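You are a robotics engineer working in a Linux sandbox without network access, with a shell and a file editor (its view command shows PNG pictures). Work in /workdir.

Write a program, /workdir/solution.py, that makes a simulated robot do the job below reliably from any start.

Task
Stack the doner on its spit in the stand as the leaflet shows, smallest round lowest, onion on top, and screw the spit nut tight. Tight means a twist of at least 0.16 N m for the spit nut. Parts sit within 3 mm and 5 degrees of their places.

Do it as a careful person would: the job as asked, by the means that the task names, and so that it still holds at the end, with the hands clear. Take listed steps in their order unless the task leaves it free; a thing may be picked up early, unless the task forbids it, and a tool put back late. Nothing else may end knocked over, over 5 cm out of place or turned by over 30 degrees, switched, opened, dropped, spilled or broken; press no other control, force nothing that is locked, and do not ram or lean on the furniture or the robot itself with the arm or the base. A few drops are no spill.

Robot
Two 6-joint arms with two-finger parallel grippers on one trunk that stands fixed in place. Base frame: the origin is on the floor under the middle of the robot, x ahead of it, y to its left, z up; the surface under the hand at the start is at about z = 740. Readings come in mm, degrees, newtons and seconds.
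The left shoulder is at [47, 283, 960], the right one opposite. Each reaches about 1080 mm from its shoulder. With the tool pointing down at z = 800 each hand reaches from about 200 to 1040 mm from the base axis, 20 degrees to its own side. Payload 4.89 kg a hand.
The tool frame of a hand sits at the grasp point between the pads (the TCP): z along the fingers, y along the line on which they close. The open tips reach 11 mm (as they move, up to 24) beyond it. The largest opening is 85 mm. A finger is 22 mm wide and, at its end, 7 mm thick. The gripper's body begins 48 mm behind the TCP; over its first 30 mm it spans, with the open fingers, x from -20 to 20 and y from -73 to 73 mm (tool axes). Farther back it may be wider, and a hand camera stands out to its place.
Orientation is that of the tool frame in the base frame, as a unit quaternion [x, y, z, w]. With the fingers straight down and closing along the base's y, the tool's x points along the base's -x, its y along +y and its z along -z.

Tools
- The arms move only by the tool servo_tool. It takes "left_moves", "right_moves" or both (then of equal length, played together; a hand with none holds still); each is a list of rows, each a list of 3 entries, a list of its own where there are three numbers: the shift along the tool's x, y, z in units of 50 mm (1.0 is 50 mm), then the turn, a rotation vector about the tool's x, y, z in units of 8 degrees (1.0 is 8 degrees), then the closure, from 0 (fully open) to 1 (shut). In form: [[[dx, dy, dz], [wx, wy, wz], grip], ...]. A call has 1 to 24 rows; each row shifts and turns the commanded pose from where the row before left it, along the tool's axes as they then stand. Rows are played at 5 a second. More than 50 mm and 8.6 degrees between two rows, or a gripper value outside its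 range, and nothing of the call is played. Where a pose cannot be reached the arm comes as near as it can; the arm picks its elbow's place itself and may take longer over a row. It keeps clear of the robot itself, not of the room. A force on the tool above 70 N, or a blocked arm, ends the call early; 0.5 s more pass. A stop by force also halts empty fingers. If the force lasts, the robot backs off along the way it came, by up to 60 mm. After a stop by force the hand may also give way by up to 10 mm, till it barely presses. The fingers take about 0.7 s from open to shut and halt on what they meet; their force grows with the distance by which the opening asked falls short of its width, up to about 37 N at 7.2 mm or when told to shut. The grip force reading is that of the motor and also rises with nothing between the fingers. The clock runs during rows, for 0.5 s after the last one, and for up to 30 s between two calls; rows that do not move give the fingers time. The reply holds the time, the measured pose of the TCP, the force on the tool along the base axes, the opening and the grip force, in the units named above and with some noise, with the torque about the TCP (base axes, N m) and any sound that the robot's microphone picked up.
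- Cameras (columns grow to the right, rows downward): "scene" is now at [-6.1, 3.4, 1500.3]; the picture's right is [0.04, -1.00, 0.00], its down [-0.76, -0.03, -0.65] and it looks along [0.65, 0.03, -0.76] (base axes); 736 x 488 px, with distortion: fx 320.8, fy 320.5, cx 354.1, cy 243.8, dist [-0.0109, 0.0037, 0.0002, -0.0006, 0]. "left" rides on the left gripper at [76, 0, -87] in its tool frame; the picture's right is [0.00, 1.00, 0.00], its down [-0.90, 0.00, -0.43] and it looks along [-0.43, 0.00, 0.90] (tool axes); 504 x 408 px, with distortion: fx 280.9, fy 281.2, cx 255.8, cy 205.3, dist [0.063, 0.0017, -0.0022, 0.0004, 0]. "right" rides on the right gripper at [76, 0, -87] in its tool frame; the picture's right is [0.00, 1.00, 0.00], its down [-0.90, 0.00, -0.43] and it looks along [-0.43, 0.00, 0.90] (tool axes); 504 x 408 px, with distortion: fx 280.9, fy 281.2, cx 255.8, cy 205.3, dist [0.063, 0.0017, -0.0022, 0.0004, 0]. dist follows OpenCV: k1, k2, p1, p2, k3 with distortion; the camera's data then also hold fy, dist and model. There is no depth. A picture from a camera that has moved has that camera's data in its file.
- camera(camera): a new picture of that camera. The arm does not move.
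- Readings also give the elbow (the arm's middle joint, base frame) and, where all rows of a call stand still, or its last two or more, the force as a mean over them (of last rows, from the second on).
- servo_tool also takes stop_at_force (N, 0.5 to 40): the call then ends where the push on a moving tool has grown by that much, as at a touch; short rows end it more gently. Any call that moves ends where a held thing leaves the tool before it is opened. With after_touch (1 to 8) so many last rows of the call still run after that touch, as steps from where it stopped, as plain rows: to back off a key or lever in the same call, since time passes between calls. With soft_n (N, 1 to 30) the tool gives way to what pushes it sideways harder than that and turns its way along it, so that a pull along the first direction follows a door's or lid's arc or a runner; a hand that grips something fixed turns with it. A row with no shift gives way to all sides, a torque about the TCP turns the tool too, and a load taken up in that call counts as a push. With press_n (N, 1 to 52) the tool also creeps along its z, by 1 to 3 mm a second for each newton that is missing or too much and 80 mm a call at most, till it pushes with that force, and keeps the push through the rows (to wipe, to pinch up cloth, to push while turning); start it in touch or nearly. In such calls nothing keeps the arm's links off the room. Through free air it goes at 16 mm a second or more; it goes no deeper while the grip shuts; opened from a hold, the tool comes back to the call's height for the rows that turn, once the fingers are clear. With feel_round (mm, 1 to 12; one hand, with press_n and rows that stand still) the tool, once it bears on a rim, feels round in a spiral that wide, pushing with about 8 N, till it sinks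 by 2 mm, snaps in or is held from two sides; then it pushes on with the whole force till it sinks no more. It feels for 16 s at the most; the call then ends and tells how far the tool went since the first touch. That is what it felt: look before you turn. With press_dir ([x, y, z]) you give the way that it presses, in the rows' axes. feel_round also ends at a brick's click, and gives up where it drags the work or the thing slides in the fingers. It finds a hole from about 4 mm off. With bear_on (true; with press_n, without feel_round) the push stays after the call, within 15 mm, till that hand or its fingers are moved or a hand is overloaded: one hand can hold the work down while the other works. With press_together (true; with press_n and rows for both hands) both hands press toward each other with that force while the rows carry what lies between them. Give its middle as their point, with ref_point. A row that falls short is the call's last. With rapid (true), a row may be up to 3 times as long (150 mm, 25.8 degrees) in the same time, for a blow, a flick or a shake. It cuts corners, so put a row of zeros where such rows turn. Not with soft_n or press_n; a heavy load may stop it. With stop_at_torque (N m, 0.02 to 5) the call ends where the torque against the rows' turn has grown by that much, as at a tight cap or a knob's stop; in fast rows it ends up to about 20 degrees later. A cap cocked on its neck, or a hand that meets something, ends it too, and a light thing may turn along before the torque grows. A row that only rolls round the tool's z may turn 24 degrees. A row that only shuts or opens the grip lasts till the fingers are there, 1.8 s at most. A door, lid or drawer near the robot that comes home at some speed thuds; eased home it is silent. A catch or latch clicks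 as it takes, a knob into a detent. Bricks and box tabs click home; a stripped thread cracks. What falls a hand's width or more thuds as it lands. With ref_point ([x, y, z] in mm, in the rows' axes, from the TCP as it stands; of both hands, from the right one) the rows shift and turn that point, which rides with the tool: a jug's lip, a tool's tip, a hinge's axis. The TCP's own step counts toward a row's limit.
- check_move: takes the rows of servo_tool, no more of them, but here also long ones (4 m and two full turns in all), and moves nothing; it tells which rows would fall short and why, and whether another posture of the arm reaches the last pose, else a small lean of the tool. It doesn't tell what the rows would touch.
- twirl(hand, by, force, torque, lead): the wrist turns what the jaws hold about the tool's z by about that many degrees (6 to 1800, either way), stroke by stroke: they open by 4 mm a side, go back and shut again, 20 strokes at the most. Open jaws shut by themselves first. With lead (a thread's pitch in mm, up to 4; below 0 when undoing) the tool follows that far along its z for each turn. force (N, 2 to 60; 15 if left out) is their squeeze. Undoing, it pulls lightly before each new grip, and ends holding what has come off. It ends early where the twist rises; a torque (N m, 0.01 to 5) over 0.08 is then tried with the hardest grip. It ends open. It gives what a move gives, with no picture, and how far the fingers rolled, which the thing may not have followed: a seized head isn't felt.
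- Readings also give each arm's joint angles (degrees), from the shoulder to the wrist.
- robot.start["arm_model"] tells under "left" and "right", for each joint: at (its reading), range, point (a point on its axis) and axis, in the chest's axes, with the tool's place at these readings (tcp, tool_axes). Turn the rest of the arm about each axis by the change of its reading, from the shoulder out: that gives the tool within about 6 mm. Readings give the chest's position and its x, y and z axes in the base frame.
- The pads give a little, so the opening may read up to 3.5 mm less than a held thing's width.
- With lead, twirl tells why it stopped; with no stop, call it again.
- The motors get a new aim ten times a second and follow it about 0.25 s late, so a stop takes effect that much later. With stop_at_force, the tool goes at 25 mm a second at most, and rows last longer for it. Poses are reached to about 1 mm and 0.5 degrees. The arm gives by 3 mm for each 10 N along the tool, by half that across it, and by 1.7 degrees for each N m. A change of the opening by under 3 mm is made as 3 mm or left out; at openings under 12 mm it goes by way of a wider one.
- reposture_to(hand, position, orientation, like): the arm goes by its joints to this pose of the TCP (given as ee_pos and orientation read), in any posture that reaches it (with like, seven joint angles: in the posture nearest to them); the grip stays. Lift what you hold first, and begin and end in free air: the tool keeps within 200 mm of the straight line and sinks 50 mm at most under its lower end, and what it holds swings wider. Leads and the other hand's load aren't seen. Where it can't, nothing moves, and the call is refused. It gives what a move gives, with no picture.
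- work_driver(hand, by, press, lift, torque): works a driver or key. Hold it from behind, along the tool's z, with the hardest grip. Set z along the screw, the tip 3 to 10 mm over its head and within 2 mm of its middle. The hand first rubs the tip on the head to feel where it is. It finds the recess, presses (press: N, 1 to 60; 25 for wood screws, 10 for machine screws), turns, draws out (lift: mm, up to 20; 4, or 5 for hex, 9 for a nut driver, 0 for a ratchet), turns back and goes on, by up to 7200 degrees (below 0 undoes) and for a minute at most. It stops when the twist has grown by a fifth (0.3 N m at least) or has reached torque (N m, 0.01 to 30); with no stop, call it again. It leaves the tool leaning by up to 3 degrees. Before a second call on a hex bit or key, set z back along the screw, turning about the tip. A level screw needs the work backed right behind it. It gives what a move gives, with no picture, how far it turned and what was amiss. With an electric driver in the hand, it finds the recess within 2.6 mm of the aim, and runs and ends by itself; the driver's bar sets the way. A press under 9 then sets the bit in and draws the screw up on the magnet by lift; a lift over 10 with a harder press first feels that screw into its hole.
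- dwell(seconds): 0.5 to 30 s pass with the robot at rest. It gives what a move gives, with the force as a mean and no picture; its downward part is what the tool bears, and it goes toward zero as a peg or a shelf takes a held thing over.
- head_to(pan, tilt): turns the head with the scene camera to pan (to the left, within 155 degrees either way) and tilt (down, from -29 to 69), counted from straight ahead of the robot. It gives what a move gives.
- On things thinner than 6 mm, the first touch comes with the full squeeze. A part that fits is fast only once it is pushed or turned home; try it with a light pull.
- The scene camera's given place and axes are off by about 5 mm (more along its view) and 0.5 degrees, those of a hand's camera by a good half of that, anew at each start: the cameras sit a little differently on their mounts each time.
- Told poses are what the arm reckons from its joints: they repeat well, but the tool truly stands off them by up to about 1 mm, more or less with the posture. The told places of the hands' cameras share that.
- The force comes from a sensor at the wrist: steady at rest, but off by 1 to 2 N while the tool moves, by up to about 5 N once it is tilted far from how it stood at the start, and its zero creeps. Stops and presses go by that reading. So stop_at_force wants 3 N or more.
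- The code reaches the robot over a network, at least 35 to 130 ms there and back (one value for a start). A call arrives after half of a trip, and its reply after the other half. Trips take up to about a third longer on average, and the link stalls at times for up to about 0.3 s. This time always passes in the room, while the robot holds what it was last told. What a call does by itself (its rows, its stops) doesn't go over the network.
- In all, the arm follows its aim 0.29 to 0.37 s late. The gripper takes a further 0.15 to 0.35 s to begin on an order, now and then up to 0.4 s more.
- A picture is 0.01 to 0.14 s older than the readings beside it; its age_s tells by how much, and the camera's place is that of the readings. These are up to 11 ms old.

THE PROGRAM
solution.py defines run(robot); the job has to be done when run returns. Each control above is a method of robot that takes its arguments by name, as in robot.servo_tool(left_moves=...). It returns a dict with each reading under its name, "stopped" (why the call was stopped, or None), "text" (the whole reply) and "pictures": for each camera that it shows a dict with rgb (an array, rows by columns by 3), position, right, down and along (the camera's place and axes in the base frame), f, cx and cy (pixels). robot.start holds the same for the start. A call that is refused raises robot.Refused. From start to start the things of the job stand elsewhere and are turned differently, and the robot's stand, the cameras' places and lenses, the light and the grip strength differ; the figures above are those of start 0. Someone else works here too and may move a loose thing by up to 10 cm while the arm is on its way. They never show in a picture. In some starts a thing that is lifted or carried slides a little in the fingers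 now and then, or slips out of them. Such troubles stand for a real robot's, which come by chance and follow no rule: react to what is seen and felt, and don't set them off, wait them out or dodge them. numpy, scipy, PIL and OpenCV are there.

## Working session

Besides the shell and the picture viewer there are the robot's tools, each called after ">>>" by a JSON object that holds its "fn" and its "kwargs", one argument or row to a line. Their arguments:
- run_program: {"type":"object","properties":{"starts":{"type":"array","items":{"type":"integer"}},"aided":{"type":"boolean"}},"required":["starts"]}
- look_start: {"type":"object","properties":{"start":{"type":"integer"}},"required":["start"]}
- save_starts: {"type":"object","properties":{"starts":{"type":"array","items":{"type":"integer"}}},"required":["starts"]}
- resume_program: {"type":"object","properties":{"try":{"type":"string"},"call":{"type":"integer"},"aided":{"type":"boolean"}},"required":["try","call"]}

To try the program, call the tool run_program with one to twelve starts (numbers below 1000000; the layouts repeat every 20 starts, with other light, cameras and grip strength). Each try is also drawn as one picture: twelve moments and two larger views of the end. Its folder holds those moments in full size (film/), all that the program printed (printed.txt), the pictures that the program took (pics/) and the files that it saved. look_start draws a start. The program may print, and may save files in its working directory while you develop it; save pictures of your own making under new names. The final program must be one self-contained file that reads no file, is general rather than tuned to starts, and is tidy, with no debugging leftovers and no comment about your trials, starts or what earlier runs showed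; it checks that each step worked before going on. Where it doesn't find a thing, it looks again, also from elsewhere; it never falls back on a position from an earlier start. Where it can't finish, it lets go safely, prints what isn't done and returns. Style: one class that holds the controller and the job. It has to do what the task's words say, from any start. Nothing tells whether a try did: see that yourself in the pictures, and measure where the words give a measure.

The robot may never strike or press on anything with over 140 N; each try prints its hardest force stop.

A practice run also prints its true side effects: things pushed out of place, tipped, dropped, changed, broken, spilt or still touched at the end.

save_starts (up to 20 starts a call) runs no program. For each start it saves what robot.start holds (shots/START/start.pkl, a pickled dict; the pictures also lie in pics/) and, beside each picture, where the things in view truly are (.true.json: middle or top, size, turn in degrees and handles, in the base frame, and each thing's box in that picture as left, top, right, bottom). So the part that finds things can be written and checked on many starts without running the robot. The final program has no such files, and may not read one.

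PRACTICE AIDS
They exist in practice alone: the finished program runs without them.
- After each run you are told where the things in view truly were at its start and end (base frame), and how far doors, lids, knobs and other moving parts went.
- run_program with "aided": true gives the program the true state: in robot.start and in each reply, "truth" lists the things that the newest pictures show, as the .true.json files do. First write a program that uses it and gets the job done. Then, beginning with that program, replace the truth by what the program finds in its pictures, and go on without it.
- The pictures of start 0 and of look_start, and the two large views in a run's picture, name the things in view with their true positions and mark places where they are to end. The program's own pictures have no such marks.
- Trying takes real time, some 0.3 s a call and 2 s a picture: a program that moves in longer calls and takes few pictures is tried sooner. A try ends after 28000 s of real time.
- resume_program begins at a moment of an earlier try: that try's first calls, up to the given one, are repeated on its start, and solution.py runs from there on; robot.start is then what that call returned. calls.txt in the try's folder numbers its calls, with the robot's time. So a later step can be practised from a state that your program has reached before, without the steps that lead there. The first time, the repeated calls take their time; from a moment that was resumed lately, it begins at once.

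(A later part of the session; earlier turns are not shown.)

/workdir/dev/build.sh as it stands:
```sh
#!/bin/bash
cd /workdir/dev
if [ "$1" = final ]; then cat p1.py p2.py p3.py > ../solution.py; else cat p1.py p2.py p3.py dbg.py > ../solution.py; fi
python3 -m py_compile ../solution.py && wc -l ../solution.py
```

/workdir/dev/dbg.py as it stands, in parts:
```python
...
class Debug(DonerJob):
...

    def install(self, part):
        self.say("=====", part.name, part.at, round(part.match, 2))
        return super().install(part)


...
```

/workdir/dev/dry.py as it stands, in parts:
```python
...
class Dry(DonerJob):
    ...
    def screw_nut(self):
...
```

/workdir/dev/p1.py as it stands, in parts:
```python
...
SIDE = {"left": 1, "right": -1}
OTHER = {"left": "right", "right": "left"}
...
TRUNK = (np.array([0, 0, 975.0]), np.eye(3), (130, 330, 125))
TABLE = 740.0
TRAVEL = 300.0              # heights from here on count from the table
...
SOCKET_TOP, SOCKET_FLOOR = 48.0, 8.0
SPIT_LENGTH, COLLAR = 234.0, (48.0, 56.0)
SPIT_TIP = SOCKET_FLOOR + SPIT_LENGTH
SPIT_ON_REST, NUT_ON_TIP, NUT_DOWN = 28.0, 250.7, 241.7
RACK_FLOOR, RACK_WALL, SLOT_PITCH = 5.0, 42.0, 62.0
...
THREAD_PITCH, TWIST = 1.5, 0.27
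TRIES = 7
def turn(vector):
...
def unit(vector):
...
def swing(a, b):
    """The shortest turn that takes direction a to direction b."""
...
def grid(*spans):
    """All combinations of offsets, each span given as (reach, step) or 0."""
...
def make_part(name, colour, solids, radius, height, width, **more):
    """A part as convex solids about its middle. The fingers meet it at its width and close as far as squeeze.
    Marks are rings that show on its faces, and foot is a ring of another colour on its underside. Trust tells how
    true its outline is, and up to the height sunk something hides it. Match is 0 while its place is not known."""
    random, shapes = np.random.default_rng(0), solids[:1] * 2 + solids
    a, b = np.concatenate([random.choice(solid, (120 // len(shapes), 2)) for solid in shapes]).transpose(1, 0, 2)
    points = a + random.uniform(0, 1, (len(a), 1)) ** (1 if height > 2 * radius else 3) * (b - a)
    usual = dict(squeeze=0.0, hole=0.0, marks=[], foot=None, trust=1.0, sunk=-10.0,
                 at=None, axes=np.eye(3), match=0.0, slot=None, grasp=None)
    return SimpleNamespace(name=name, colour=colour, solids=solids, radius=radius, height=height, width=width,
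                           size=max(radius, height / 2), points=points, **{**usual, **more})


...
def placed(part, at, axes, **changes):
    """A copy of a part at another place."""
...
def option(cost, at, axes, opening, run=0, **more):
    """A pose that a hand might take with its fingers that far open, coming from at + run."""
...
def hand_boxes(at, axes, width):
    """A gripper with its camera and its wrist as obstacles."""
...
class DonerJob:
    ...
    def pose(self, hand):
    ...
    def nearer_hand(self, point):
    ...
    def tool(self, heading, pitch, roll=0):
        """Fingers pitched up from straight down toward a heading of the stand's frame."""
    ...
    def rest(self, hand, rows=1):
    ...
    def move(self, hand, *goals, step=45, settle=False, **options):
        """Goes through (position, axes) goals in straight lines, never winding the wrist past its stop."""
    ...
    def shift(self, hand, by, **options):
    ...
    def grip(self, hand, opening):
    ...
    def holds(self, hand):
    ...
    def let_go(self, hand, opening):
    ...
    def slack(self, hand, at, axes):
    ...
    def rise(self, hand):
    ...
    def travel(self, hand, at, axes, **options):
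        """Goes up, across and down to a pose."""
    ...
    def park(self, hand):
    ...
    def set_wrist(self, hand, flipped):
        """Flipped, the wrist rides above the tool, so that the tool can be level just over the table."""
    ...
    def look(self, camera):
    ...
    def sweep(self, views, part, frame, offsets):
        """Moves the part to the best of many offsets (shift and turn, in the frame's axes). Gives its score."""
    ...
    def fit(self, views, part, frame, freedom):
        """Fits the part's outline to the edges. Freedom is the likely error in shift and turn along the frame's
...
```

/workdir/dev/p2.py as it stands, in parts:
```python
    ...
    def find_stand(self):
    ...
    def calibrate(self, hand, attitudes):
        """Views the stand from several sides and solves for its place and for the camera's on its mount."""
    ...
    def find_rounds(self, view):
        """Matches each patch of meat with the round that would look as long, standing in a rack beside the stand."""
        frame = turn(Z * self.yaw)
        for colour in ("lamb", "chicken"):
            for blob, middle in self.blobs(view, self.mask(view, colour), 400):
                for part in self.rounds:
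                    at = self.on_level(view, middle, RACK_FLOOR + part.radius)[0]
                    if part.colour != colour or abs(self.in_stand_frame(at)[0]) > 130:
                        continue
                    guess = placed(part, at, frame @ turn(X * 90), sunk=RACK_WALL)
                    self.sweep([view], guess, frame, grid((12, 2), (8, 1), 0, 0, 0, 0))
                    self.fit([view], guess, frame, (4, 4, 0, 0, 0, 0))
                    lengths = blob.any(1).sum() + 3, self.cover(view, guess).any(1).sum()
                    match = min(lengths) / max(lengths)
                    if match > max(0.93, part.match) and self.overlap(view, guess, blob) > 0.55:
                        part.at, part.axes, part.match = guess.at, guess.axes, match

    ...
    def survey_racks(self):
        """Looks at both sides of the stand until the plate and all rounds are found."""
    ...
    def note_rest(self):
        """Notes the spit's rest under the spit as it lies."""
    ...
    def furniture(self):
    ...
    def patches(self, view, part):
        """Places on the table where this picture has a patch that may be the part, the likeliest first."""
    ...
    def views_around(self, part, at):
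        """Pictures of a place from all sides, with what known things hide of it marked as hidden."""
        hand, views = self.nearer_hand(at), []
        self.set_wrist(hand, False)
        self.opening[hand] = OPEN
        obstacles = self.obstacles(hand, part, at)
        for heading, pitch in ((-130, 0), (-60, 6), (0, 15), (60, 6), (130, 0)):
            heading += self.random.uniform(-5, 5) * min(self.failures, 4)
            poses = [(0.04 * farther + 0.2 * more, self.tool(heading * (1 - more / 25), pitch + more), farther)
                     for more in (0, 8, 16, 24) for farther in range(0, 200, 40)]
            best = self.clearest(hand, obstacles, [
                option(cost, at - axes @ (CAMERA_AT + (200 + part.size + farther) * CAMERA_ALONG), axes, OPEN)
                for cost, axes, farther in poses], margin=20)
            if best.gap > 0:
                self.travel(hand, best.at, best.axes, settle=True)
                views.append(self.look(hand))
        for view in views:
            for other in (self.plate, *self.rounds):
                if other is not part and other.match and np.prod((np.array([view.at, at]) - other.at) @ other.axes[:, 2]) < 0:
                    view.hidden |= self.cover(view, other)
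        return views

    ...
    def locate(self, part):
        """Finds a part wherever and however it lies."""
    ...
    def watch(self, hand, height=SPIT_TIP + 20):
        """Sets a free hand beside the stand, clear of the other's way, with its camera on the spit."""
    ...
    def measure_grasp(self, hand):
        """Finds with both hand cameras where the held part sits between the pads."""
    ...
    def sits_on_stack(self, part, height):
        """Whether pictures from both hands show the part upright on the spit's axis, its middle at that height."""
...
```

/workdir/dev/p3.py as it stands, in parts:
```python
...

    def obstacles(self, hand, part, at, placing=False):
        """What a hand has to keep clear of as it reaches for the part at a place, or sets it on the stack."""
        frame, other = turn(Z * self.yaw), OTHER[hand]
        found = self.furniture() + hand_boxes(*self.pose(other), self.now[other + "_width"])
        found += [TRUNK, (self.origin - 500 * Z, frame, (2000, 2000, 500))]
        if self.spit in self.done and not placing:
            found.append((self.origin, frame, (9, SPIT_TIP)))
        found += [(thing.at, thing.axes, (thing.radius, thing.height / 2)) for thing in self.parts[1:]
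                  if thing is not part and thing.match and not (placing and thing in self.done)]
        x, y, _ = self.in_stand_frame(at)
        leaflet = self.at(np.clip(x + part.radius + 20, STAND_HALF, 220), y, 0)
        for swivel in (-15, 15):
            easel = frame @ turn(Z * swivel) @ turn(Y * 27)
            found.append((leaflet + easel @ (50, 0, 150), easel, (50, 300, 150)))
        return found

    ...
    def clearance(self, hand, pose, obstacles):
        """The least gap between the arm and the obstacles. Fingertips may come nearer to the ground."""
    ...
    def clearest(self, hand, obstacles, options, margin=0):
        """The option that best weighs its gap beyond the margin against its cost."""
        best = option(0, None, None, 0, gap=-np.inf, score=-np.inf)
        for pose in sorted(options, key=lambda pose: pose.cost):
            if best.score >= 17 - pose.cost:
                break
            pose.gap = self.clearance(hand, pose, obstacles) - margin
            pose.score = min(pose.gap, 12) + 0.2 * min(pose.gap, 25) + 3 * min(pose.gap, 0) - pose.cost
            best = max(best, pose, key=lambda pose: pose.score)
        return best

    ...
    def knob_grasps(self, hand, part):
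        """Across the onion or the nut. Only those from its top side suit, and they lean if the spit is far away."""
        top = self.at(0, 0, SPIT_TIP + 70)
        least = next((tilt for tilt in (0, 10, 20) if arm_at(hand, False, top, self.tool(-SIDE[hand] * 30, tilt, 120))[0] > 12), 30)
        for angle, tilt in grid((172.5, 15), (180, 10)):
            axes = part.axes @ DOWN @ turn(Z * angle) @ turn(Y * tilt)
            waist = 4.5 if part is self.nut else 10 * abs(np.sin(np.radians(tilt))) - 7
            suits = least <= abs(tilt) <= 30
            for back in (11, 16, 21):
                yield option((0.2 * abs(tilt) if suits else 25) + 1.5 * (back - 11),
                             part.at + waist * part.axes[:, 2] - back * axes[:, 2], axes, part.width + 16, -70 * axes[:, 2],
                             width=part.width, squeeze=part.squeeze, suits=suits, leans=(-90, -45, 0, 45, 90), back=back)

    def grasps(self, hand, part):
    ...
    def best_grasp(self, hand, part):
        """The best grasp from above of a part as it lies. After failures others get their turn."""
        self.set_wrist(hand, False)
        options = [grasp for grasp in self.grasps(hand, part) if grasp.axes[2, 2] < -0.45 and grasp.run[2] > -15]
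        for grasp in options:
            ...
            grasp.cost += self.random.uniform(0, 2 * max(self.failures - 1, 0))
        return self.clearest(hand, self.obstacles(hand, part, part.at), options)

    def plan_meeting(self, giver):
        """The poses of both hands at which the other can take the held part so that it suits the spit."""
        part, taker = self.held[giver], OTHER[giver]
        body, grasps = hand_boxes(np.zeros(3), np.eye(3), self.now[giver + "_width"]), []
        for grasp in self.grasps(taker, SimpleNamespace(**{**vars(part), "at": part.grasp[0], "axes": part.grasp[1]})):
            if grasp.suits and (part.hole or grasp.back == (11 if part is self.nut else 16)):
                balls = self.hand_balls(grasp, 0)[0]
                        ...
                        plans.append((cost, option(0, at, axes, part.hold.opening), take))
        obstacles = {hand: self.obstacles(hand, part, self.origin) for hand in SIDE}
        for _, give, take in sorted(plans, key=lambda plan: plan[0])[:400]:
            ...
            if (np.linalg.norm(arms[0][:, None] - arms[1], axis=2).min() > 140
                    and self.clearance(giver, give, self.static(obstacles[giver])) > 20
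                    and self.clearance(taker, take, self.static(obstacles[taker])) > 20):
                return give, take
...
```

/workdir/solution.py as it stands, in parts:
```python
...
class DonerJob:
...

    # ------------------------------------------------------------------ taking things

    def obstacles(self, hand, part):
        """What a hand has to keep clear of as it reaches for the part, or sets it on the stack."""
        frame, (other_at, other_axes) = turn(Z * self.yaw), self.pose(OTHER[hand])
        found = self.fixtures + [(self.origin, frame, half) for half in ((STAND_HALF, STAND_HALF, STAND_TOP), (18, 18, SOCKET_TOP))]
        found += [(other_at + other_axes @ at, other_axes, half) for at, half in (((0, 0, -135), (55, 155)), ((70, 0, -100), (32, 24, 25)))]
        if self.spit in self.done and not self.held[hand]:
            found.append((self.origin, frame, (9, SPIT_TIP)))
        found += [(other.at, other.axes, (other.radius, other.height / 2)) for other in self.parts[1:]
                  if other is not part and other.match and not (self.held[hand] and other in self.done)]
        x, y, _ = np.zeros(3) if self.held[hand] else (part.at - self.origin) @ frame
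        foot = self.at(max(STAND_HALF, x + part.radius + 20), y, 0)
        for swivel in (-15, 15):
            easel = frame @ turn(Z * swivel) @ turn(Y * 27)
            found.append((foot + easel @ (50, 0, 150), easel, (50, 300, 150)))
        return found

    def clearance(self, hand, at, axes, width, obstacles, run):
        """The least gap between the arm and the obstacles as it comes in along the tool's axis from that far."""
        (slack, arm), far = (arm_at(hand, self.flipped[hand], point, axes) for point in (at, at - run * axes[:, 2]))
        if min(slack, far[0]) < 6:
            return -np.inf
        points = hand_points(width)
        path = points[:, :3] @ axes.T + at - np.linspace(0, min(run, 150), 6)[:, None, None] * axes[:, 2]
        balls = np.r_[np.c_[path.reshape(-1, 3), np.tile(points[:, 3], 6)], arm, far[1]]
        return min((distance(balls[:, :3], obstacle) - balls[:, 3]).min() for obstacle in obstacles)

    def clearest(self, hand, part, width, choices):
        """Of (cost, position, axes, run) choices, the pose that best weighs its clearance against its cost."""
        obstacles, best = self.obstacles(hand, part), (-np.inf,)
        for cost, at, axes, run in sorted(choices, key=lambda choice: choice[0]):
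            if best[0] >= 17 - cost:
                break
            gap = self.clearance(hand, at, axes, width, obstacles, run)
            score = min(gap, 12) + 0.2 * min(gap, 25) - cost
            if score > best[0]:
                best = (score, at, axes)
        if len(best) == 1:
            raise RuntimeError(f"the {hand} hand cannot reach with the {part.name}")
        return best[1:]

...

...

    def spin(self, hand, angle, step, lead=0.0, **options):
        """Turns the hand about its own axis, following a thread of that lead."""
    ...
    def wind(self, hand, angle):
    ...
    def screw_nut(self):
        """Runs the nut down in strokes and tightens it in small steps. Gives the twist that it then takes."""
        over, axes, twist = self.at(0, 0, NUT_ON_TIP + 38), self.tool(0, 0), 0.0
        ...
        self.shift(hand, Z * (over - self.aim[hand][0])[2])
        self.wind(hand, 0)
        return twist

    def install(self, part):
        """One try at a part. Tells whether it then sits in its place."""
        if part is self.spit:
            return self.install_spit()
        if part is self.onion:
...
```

```bash
cd /workdir/dev && python3 - <<'EOF'
s=open('p3.py').read()
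def rep(a,b):
    global s
    assert s.count(a)==1,(a,s.count(a))
    s=s.replace(a,b)
rep('def obstacles(self, hand, part, at, placing=False):','def obstacles(self, part, at, placing=False):')
rep('''        frame, other = turn(Z * self.yaw), OTHER[hand]
        found = self.furniture() + hand_boxes(*self.pose(other), self.now[other + "_width"])
        found += [TRUNK, (self.origin - 500 * Z, frame, (2000, 2000, 500))]
''','''        frame = turn(Z * self.yaw)
        found = self.furniture() + [TRUNK, (self.origin - 500 * Z, frame, (2000, 2000, 500))]
''')
rep('''        best = option(0, None, None, 0, gap=-np.inf, score=-np.inf)
''','''        obstacles = obstacles + hand_boxes(*self.pose(OTHER[hand]), self.now[OTHER[hand] + "_width"])
        best = option(0, None, None, 0, gap=-np.inf, score=-np.inf)
''')
rep('self.obstacles(hand, part, part.at), options)','self.obstacles(part, part.at), options)')
rep('obstacles = {hand: self.obstacles(hand, part, self.origin) for hand in SIDE}','obstacles = self.obstacles(part, self.origin)')
rep('''                    and self.clearance(giver, give, self.static(obstacles[giver])) > 20
                    and self.clearance(taker, take, self.static(obstacles[taker])) > 20):''','''                    and min(self.clearance(giver, give, obstacles), self.clearance(taker, take, obstacles)) > 20):''')
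rep('''SimpleNamespace(**{**vars(part), "at": part.grasp[0], "axes": part.grasp[1]})''','placed(part, *part.grasp)')
rep('waist = 4.5 if part is self.nut else','waist = 4.5 if part.name == "nut" else')
s+='''
    # ------------------------------------------------------------------ taking things

    def approach(self, hand, grasp):
        """Comes down to where the way in to a grasp begins, and takes a picture there."""
        self.opening[hand] = grasp.opening
        self.travel(hand, grasp.at + grasp.run, grasp.axes, settle=True)
        return self.look(hand)

    def take(self, hand, part, grasp):
        """Feels its way to the grasp and shuts. Backs off and raises an error if the part is not there."""
        self.move(hand, (grasp.at + 50 * unit(grasp.run), grasp.axes))
        blocked = self.move(hand, (grasp.at, grasp.axes), stop_at_force=6)
        if not blocked or np.linalg.norm(self.pose(hand)[0] - grasp.at) < 3.5:
            self.grip(hand, grasp.squeeze)
            if self.holds(hand) and abs(self.now[hand + "_width"] - grasp.width) < 6:
                at, axes = self.pose(hand)
                offset = (part.at - at) @ axes
                offset[1] = (part.at - grasp.at) @ grasp.axes[:, 1]
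                part.grasp, part.hold = (offset, axes.T @ part.axes), grasp
                self.held[hand], self.way_back[hand], part.match = part, (at, axes), 0.0
                return
            self.grip(hand, grasp.opening)
        self.move(hand, (grasp.at + grasp.run, grasp.axes))
        raise RuntimeError(f"the {hand} hand did not get hold of the {part.name}")

    def in_slot(self, part):
        if not part.slot:
            return False
        off = (part.at - part.slot[0]) @ turn(Z * self.yaw)
        return (abs(off) < (9, 5, 5)).all() and abs(part.axes[:, 2] @ part.slot[1][:, 2]) > np.cos(np.radians(7))

    def slot_grasp(self, part):
        """The grasp of a disc that stands in its slot. Small ones are taken from low down, between their neighbours."""
        radii = (50, 56, 62, 68)
        pitch, depth = (70, 4) if part is self.plate else (np.interp(part.radius, radii, (75, 65, 60, 45)),
                                                           np.interp(part.radius, radii, (2, 6, 8, 12)))
        axes = self.tool(0, pitch, 180)
        return option(0, part.at - (part.radius - depth) * axes[:, 2], axes, part.width + 9, -60 * axes[:, 2],
                      width=part.width, squeeze=part.squeeze)

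    def pick_from_slot(self, part):
        hand, frame = self.nearer_hand(part.at), turn(Z * self.yaw)
        self.set_wrist(hand, True)
        self.watch(OTHER[hand])
        part.at, part.axes = np.r_[part.at[:2], part.slot[0][2]], part.slot[1]
        view = self.approach(hand, self.slot_grasp(part))
        guess = placed(part, part.at, part.axes, sunk=RACK_WALL)
        self.sweep([view], guess, frame, grid(0, (3, 0.75), 0, 0, 0, 0))
        if self.fit([view], guess, frame, (0 if part is self.plate else 1, 2, 0, 0.5, 0, 0)) < 0.35:
            raise RuntimeError(f"the {part.name} is not where it was")
        part.at = guess.at
        self.take(hand, part, self.slot_grasp(part))
        self.shift(hand, 35 * Z, step=10)
        self.move(hand, self.rise(hand), step=25)
        return hand

    def pick_loose(self, part):
        """Takes a part from above, however it lies."""
        hand = self.nearer_hand(part.at)
        grasp = self.best_grasp(hand, part)
        if grasp.gap < 0:
            self.park(hand)
            hand, grasp = max((hand, grasp), (OTHER[hand], self.best_grasp(OTHER[hand], part)), key=lambda pair: pair[1].score)
        if grasp.gap < -8:
            raise RuntimeError(f"no hand can get at the {part.name}")
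        self.park(OTHER[hand])
        view, guess = self.approach(hand, grasp), placed(part, part.at, part.axes)
        self.sweep([view], guess, np.eye(3), grid((5, 1), (5, 1), 0, 0, 0, 0))
        if self.fit([view], guess, np.eye(3), (2, 2, 0, 0, 0, 10 if part is self.nut else 0)) < 0.4:
            raise RuntimeError(f"the {part.name} is not where it was")
        grasp.at, part.at = grasp.at + guess.at - part.at, guess.at
        self.take(hand, part, grasp)
        self.shift(hand, 12 * Z, step=6)
        out = (part.at - self.origin) * (1, 1, 0)
        overlap = max((thing.radius for thing in self.done), default=-np.inf) + part.radius + 8 - np.linalg.norm(out)
        if part.hole and overlap > 0:
            self.shift(hand, overlap * unit(out), stop_at_force=8)
        self.shift(hand, grasp.run, step=15)
        self.move(hand, self.rise(hand), step=25)
        return hand

    def hand_over(self, giver):
        """Passes the held part to the other hand, which takes it so that it can be set on the spit."""
        part, taker = self.held[giver], OTHER[giver]
        self.set_wrist(taker, bool(part.hole))
        self.park(taker)
        give, take = self.plan_meeting(giver)
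        self.travel(giver, give.at, give.axes, step=30)
        self.opening[taker] = take.opening
        self.move(taker, (take.at + take.run, take.axes), (take.at + take.run / 2, take.axes), settle=True)
        self.measure_grasp(giver)
        back, opening = give.axes @ part.hold.axes.T @ part.hold.run, part.hold.opening
        self.take(taker, part, min((grasp for grasp in self.grasps(taker, part) if grasp.suits), key=lambda grasp:
                                   np.linalg.norm(grasp.at - take.at) / 20 + np.linalg.norm(grasp.axes - take.axes) * 10))
        down = self.tool(-SIDE[taker] * 30, 68, 90) if part.hole else self.tool(0, 0)
        self.way_back[taker] = self.at(-150, SIDE[taker] * 300, 40) - down @ part.grasp[0], down
        self.let_go(giver, opening + 6)
        self.shift(giver, 1.5 * back, step=15)
        self.park(giver)
        self.park(taker)
        return taker

    def fetch(self, part):
        """Takes up a part. Gives the hand that then holds it, ready for the spit."""
        if not part.match or part.foot:
            self.locate(part)
        if part is self.spit and not self.failures:
            self.note_rest()
        if self.in_slot(part):
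            return self.pick_from_slot(part)
        hand = self.pick_loose(part)
        return hand if part.hold.suits and not part.hole else self.hand_over(hand)

    def put_down(self, hand):
        """Sets the held part down where it came from."""
        at, axes = self.way_back[hand]
        self.travel(hand, at + 60 * Z, axes, step=25)
        self.shift(hand, -65 * Z, stop_at_force=5)
        self.held[hand].at = at
        self.let_go(hand, self.held[hand].hold.opening)

    # ------------------------------------------------------------------ building

    def upright(self, hand, height, axes):
        """The pose nearest to these axes that holds the part upright on the spit's axis, its middle at a height."""
        offset, part_axes = self.held[hand].grasp
        up = axes @ part_axes[:, 2]
        axes = swing(up * np.sign(up[2]), Z) @ axes
        return self.at(0, 0, height) - axes @ offset, axes

    def best_placing(self, hand, options):
        part = self.held[hand]
        best = self.clearest(hand, self.obstacles(part, self.origin, placing=True), options)
        if best.at is None:
            raise RuntimeError(f"the {hand} hand cannot reach the spit with the {part.name}")
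        return best

    def height_of(self, hand):
        at, axes = self.pose(hand)
        return (at + axes @ self.held[hand].grasp[0])[2] - TABLE

    def push_on(self, hand):
        self.rest(hand, 2)
        return np.array(self.now[hand + "_contact_force"])

    def lower(self, hand, axes, mouth, goal, enough, force):
        """Lowers the held part from the height at which it starts to engage till it meets something. If it jams
        on the way, it follows the sideways push. If it lands on the mouth, it is measured again and tried in
        widening rings."""
        rings = [turn(Z * angle) @ X * radius for radius, step in ((2.4, 60), (4.8, 30)) for angle in range(0, 360, step)]
        for nudge in [np.zeros(3)] * 2 + rings:
            self.move(hand, self.upright(hand, mouth + 22, axes), step=20, settle=True)
            self.measure_grasp(hand)
            at, axes = self.upright(hand, mouth + 6, axes)
            self.move(hand, (at + nudge, axes), settle=True)
            for _ in range(5):
                self.shift(hand, Z * (goal - self.height_of(hand)), stop_at_force=force)
                if self.height_of(hand) < enough:
                    return
                if self.height_of(hand) > mouth - 3:
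                    break
                push = self.push_on(hand)
                self.shift(hand, 8 * Z)
                push = (push - self.push_on(hand)) * (1, 1, 0)
                self.shift(hand, unit(push) * min(1.5, 0.6 * np.linalg.norm(push)))
            self.shift(hand, Z * (mouth + 6 - self.height_of(hand)), step=8)
        raise RuntimeError(f"the {self.held[hand].name} does not go into its place")

    def place_spit(self, hand):
        axes, middle = self.tool(0, 60), SPIT_LENGTH / 2
        self.set_wrist(OTHER[hand], True)
        self.move(hand, self.upright(hand, SOCKET_TOP + middle + 65, axes), step=25)
        self.watch(OTHER[hand], SOCKET_TOP + 70)
        self.lower(hand, axes, SOCKET_TOP + middle, SOCKET_FLOOR + middle - 5, SOCKET_FLOOR + middle + 3, 8)
        self.let_go(hand, 40)
        self.shift(hand, -70 * self.aim[hand][1][:, 2], settle=True)

    def place_disc(self, hand, part):
        """Threads a disc on, level, and lets it go as low as the hand has room."""
        seat, mouth = self.seat(part), SPIT_TIP + part.height / 2
        self.watch(OTHER[hand])
        poses = [(0.05 * abs(heading - 30) + 0.4 * fall, *self.upright(hand, seat + fall, self.tool(-SIDE[hand] * heading, 90, 90)))
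                 for heading in range(-10, 55, 5) for fall in (10, 20, 30, 40)]
        best = self.best_placing(hand, [option(cost, at, axes, part.width + 10, -80 * axes[:, 2]) for cost, at, axes in poses])
        release = (best.at + best.axes @ part.grasp[0])[2] - TABLE
        at, axes = self.upright(hand, mouth + 40, best.axes)
        self.move(hand, (at - 110 * axes[:, 2], axes), (at, axes), step=25)
        self.lower(hand, axes, mouth, release - 2, release + 8, 6)
        self.shift(hand, 7 * Z)
        self.let_go(hand, part.width + 10)
        self.shift(hand, -50 * axes[:, 2], step=8)
        self.shift(hand, -30 * axes[:, 2], settle=True)

    def place_on_top(self, hand, part, seat):
        """Sets the onion or the nut over the spit's tip."""
        mouth, leaning = SPIT_TIP + part.height / 2, swing(part.grasp[1][:, 2], -Z)
        self.set_wrist(OTHER[hand], True)
        poses = [(roll, *self.upright(hand, mouth + 35, self.tool(0, 0, roll) @ leaning)) for roll in range(-150, 151, 15)]
        axes = self.best_placing(hand, [
            option(0.02 * abs(roll - 120 * SIDE[hand]) - 0.2 * min(self.slack(hand, at, axes), 25), at, axes, part.width + 18)
            for roll, at, axes in poses]).axes
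        self.move(hand, self.upright(hand, mouth + 35, axes), step=30)
        self.watch(OTHER[hand])
        self.lower(hand, axes, mouth, seat - 4, seat + 2, 4 if part is self.nut else 5)
        self.let_go(hand, part.width + 18)
        self.shift(hand, 35 * Z, settle=True)

'''
old=open('p3.bak13').read()
a=old.index('    def spin(self'); b=old.index('    def install(self')
t=old[a:b]
t=t.replace('''        """Runs the nut down in strokes and tightens it in small steps. Gives the twist that it then takes."""''','''        """Runs the nut down in strokes and tightens it in small steps, till it takes the twist wanted."""''')
t=t.replace('''        self.set_wrist(hand, False)
''','''        self.park(OTHER[hand])
        self.set_wrist(hand, False)
''')
t=t.replace('''        self.wind(hand, 0)
        return twist
''','''        self.wind(hand, 0)
        if twist < TWIST:
            raise RuntimeError("the nut does not get tight")
        self.watch(OTHER[hand])
        if not self.sits_on_stack(self.nut, NUT_DOWN):
            raise RuntimeError("the nut is not down on its seat")
''')
s+=t+'''    def already_on(self, part, heights):
        """Whether a part that was lost at the spit has found its place by itself."""
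        if part.at is None or np.linalg.norm((part.at - self.origin)[:2]) > 40:
            return False
        for hand in SIDE:
            self.watch(hand, heights[0] + 20)
        return any(self.sits_on_stack(part, height) for height in heights)

    def install(self, part):
        """One try at a part."""
        heights = (NUT_ON_TIP, NUT_DOWN) if part is self.nut else (self.seat(part),)
        if not self.already_on(part, heights):
            hand = self.fetch(part)
            if part is self.spit:
                self.place_spit(hand)
            elif part.hole:
                self.place_disc(hand, part)
            else:
                self.place_on_top(hand, part, heights[0])
            if not self.sits_on_stack(part, heights[0]):
                raise RuntimeError(f"the {part.name} does not sit in its place")
            self.move(hand, self.rise(hand))
        if part is self.nut:
            self.screw_nut()

    # ------------------------------------------------------------------ the job

    def prepare(self):
        self.find_stand()
        self.park("right")
        self.set_wrist("left", True)
        left = self.calibrate("left", [(0, 45, 180, 340), (0, 45, 180, 170), (0, 40, 100, 200), (0, 40, 100, 340),
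                                       (0, 40, 260, 340), (0, 40, 260, 200), (-35, 55, 180, 260)])
        right = self.calibrate("right", [(0, 0, 0, 340), (0, 0, 0, 170), (0, 10, 100, 180), (0, 10, 100, 340),
                                         (30, 25, 0, 260), (0, 10, -100, 340), (0, 10, -100, 180)])
        x, y, self.yaw = (left + right) / 2
        self.origin = np.array([x, y, TABLE])
        view = self.look("scene")
        self.survey_racks()
        for part in (self.onion, self.nut):
            for at in self.patches(view, part)[:1]:
                part.at, part.match = at, 0.5

    def clear_hands(self):
        """Sets down what is held and brings both hands to their waiting places."""
        for hand in sorted(SIDE, key=lambda hand: bool(self.held[hand])):
            for _ in range(3):
                try:
                    if self.held[hand]:
                        self.put_down(hand)
                    if self.aim[hand][0][2] < TABLE + TRAVEL - 5:
                        self.shift(hand, -50 * self.aim[hand][1][:, 2], stop_at_force=20)
                    self.park(hand)
                    break
                except (RuntimeError, self.robot.Refused) as trouble:
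                    print(trouble)

    def insist(self, step, part=None):
        """Repeats a step till it works."""
        for self.failures in range(TRIES):
            try:
                return step()
            except (RuntimeError, self.robot.Refused) as trouble:
                print(trouble)
                self.clear_hands()
                if part:
                    part.match = 0.0
        raise LookupError(f"giving up after {TRIES} tries")

    def run(self):
        try:
            self.insist(self.prepare)
            for part in self.parts:
                self.insist(lambda: self.install(part), part)
                self.done.append(part)
        except LookupError as trouble:
            print(trouble)
        self.clear_hands()
        missing = [part.name for part in self.parts if part not in self.done]
        print("not done: " + ", ".join(missing) if missing else "the doner is stacked and the nut is tight")


def run(robot):
    DonerJob(robot).run()
'''
open('p3.py','w').write(s)
s=open('p2.py').read()
s=s.replace('self.obstacles(hand, part, at)','self.obstacles(part, at)')
open('p2.py','w').write(s)
EOF
sed -i 's/\.grasp\b/.in_hand/g; s/\.hold\b/.grasp/g' p1.py p2.py p3.py dbg.py off.py
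sed -i 's/slot=None, grasp=None)/slot=None, grasp=None, in_hand=None)/' p1.py; ./build.sh final; grep -n "part not in\|in self.done\|in (self\.\|in self.rounds" p?.py | cut -c1-150
```

```text
1373 ../solution.py
p2.py:74:                for part in self.rounds:
p2.py:88:        frame, found = turn(Z * self.yaw), [part for part in self.rounds if part.match]
p2.py:224:            for other in (self.plate, *self.rounds):
p3.py:8:        if self.spit in self.done and not placing:
p3.py:11:                  if thing is not part and thing.match and not (placing and thing in self.done)]
p3.py:206:        overlap = max((thing.radius for thing in self.done), default=-np.inf) + part.radius + 8 - np.linalg.norm(out)
p3.py:430:        for part in (self.onion, self.nut):
p3.py:469:        missing = [part.name for part in self.parts if part not in self.done]
```

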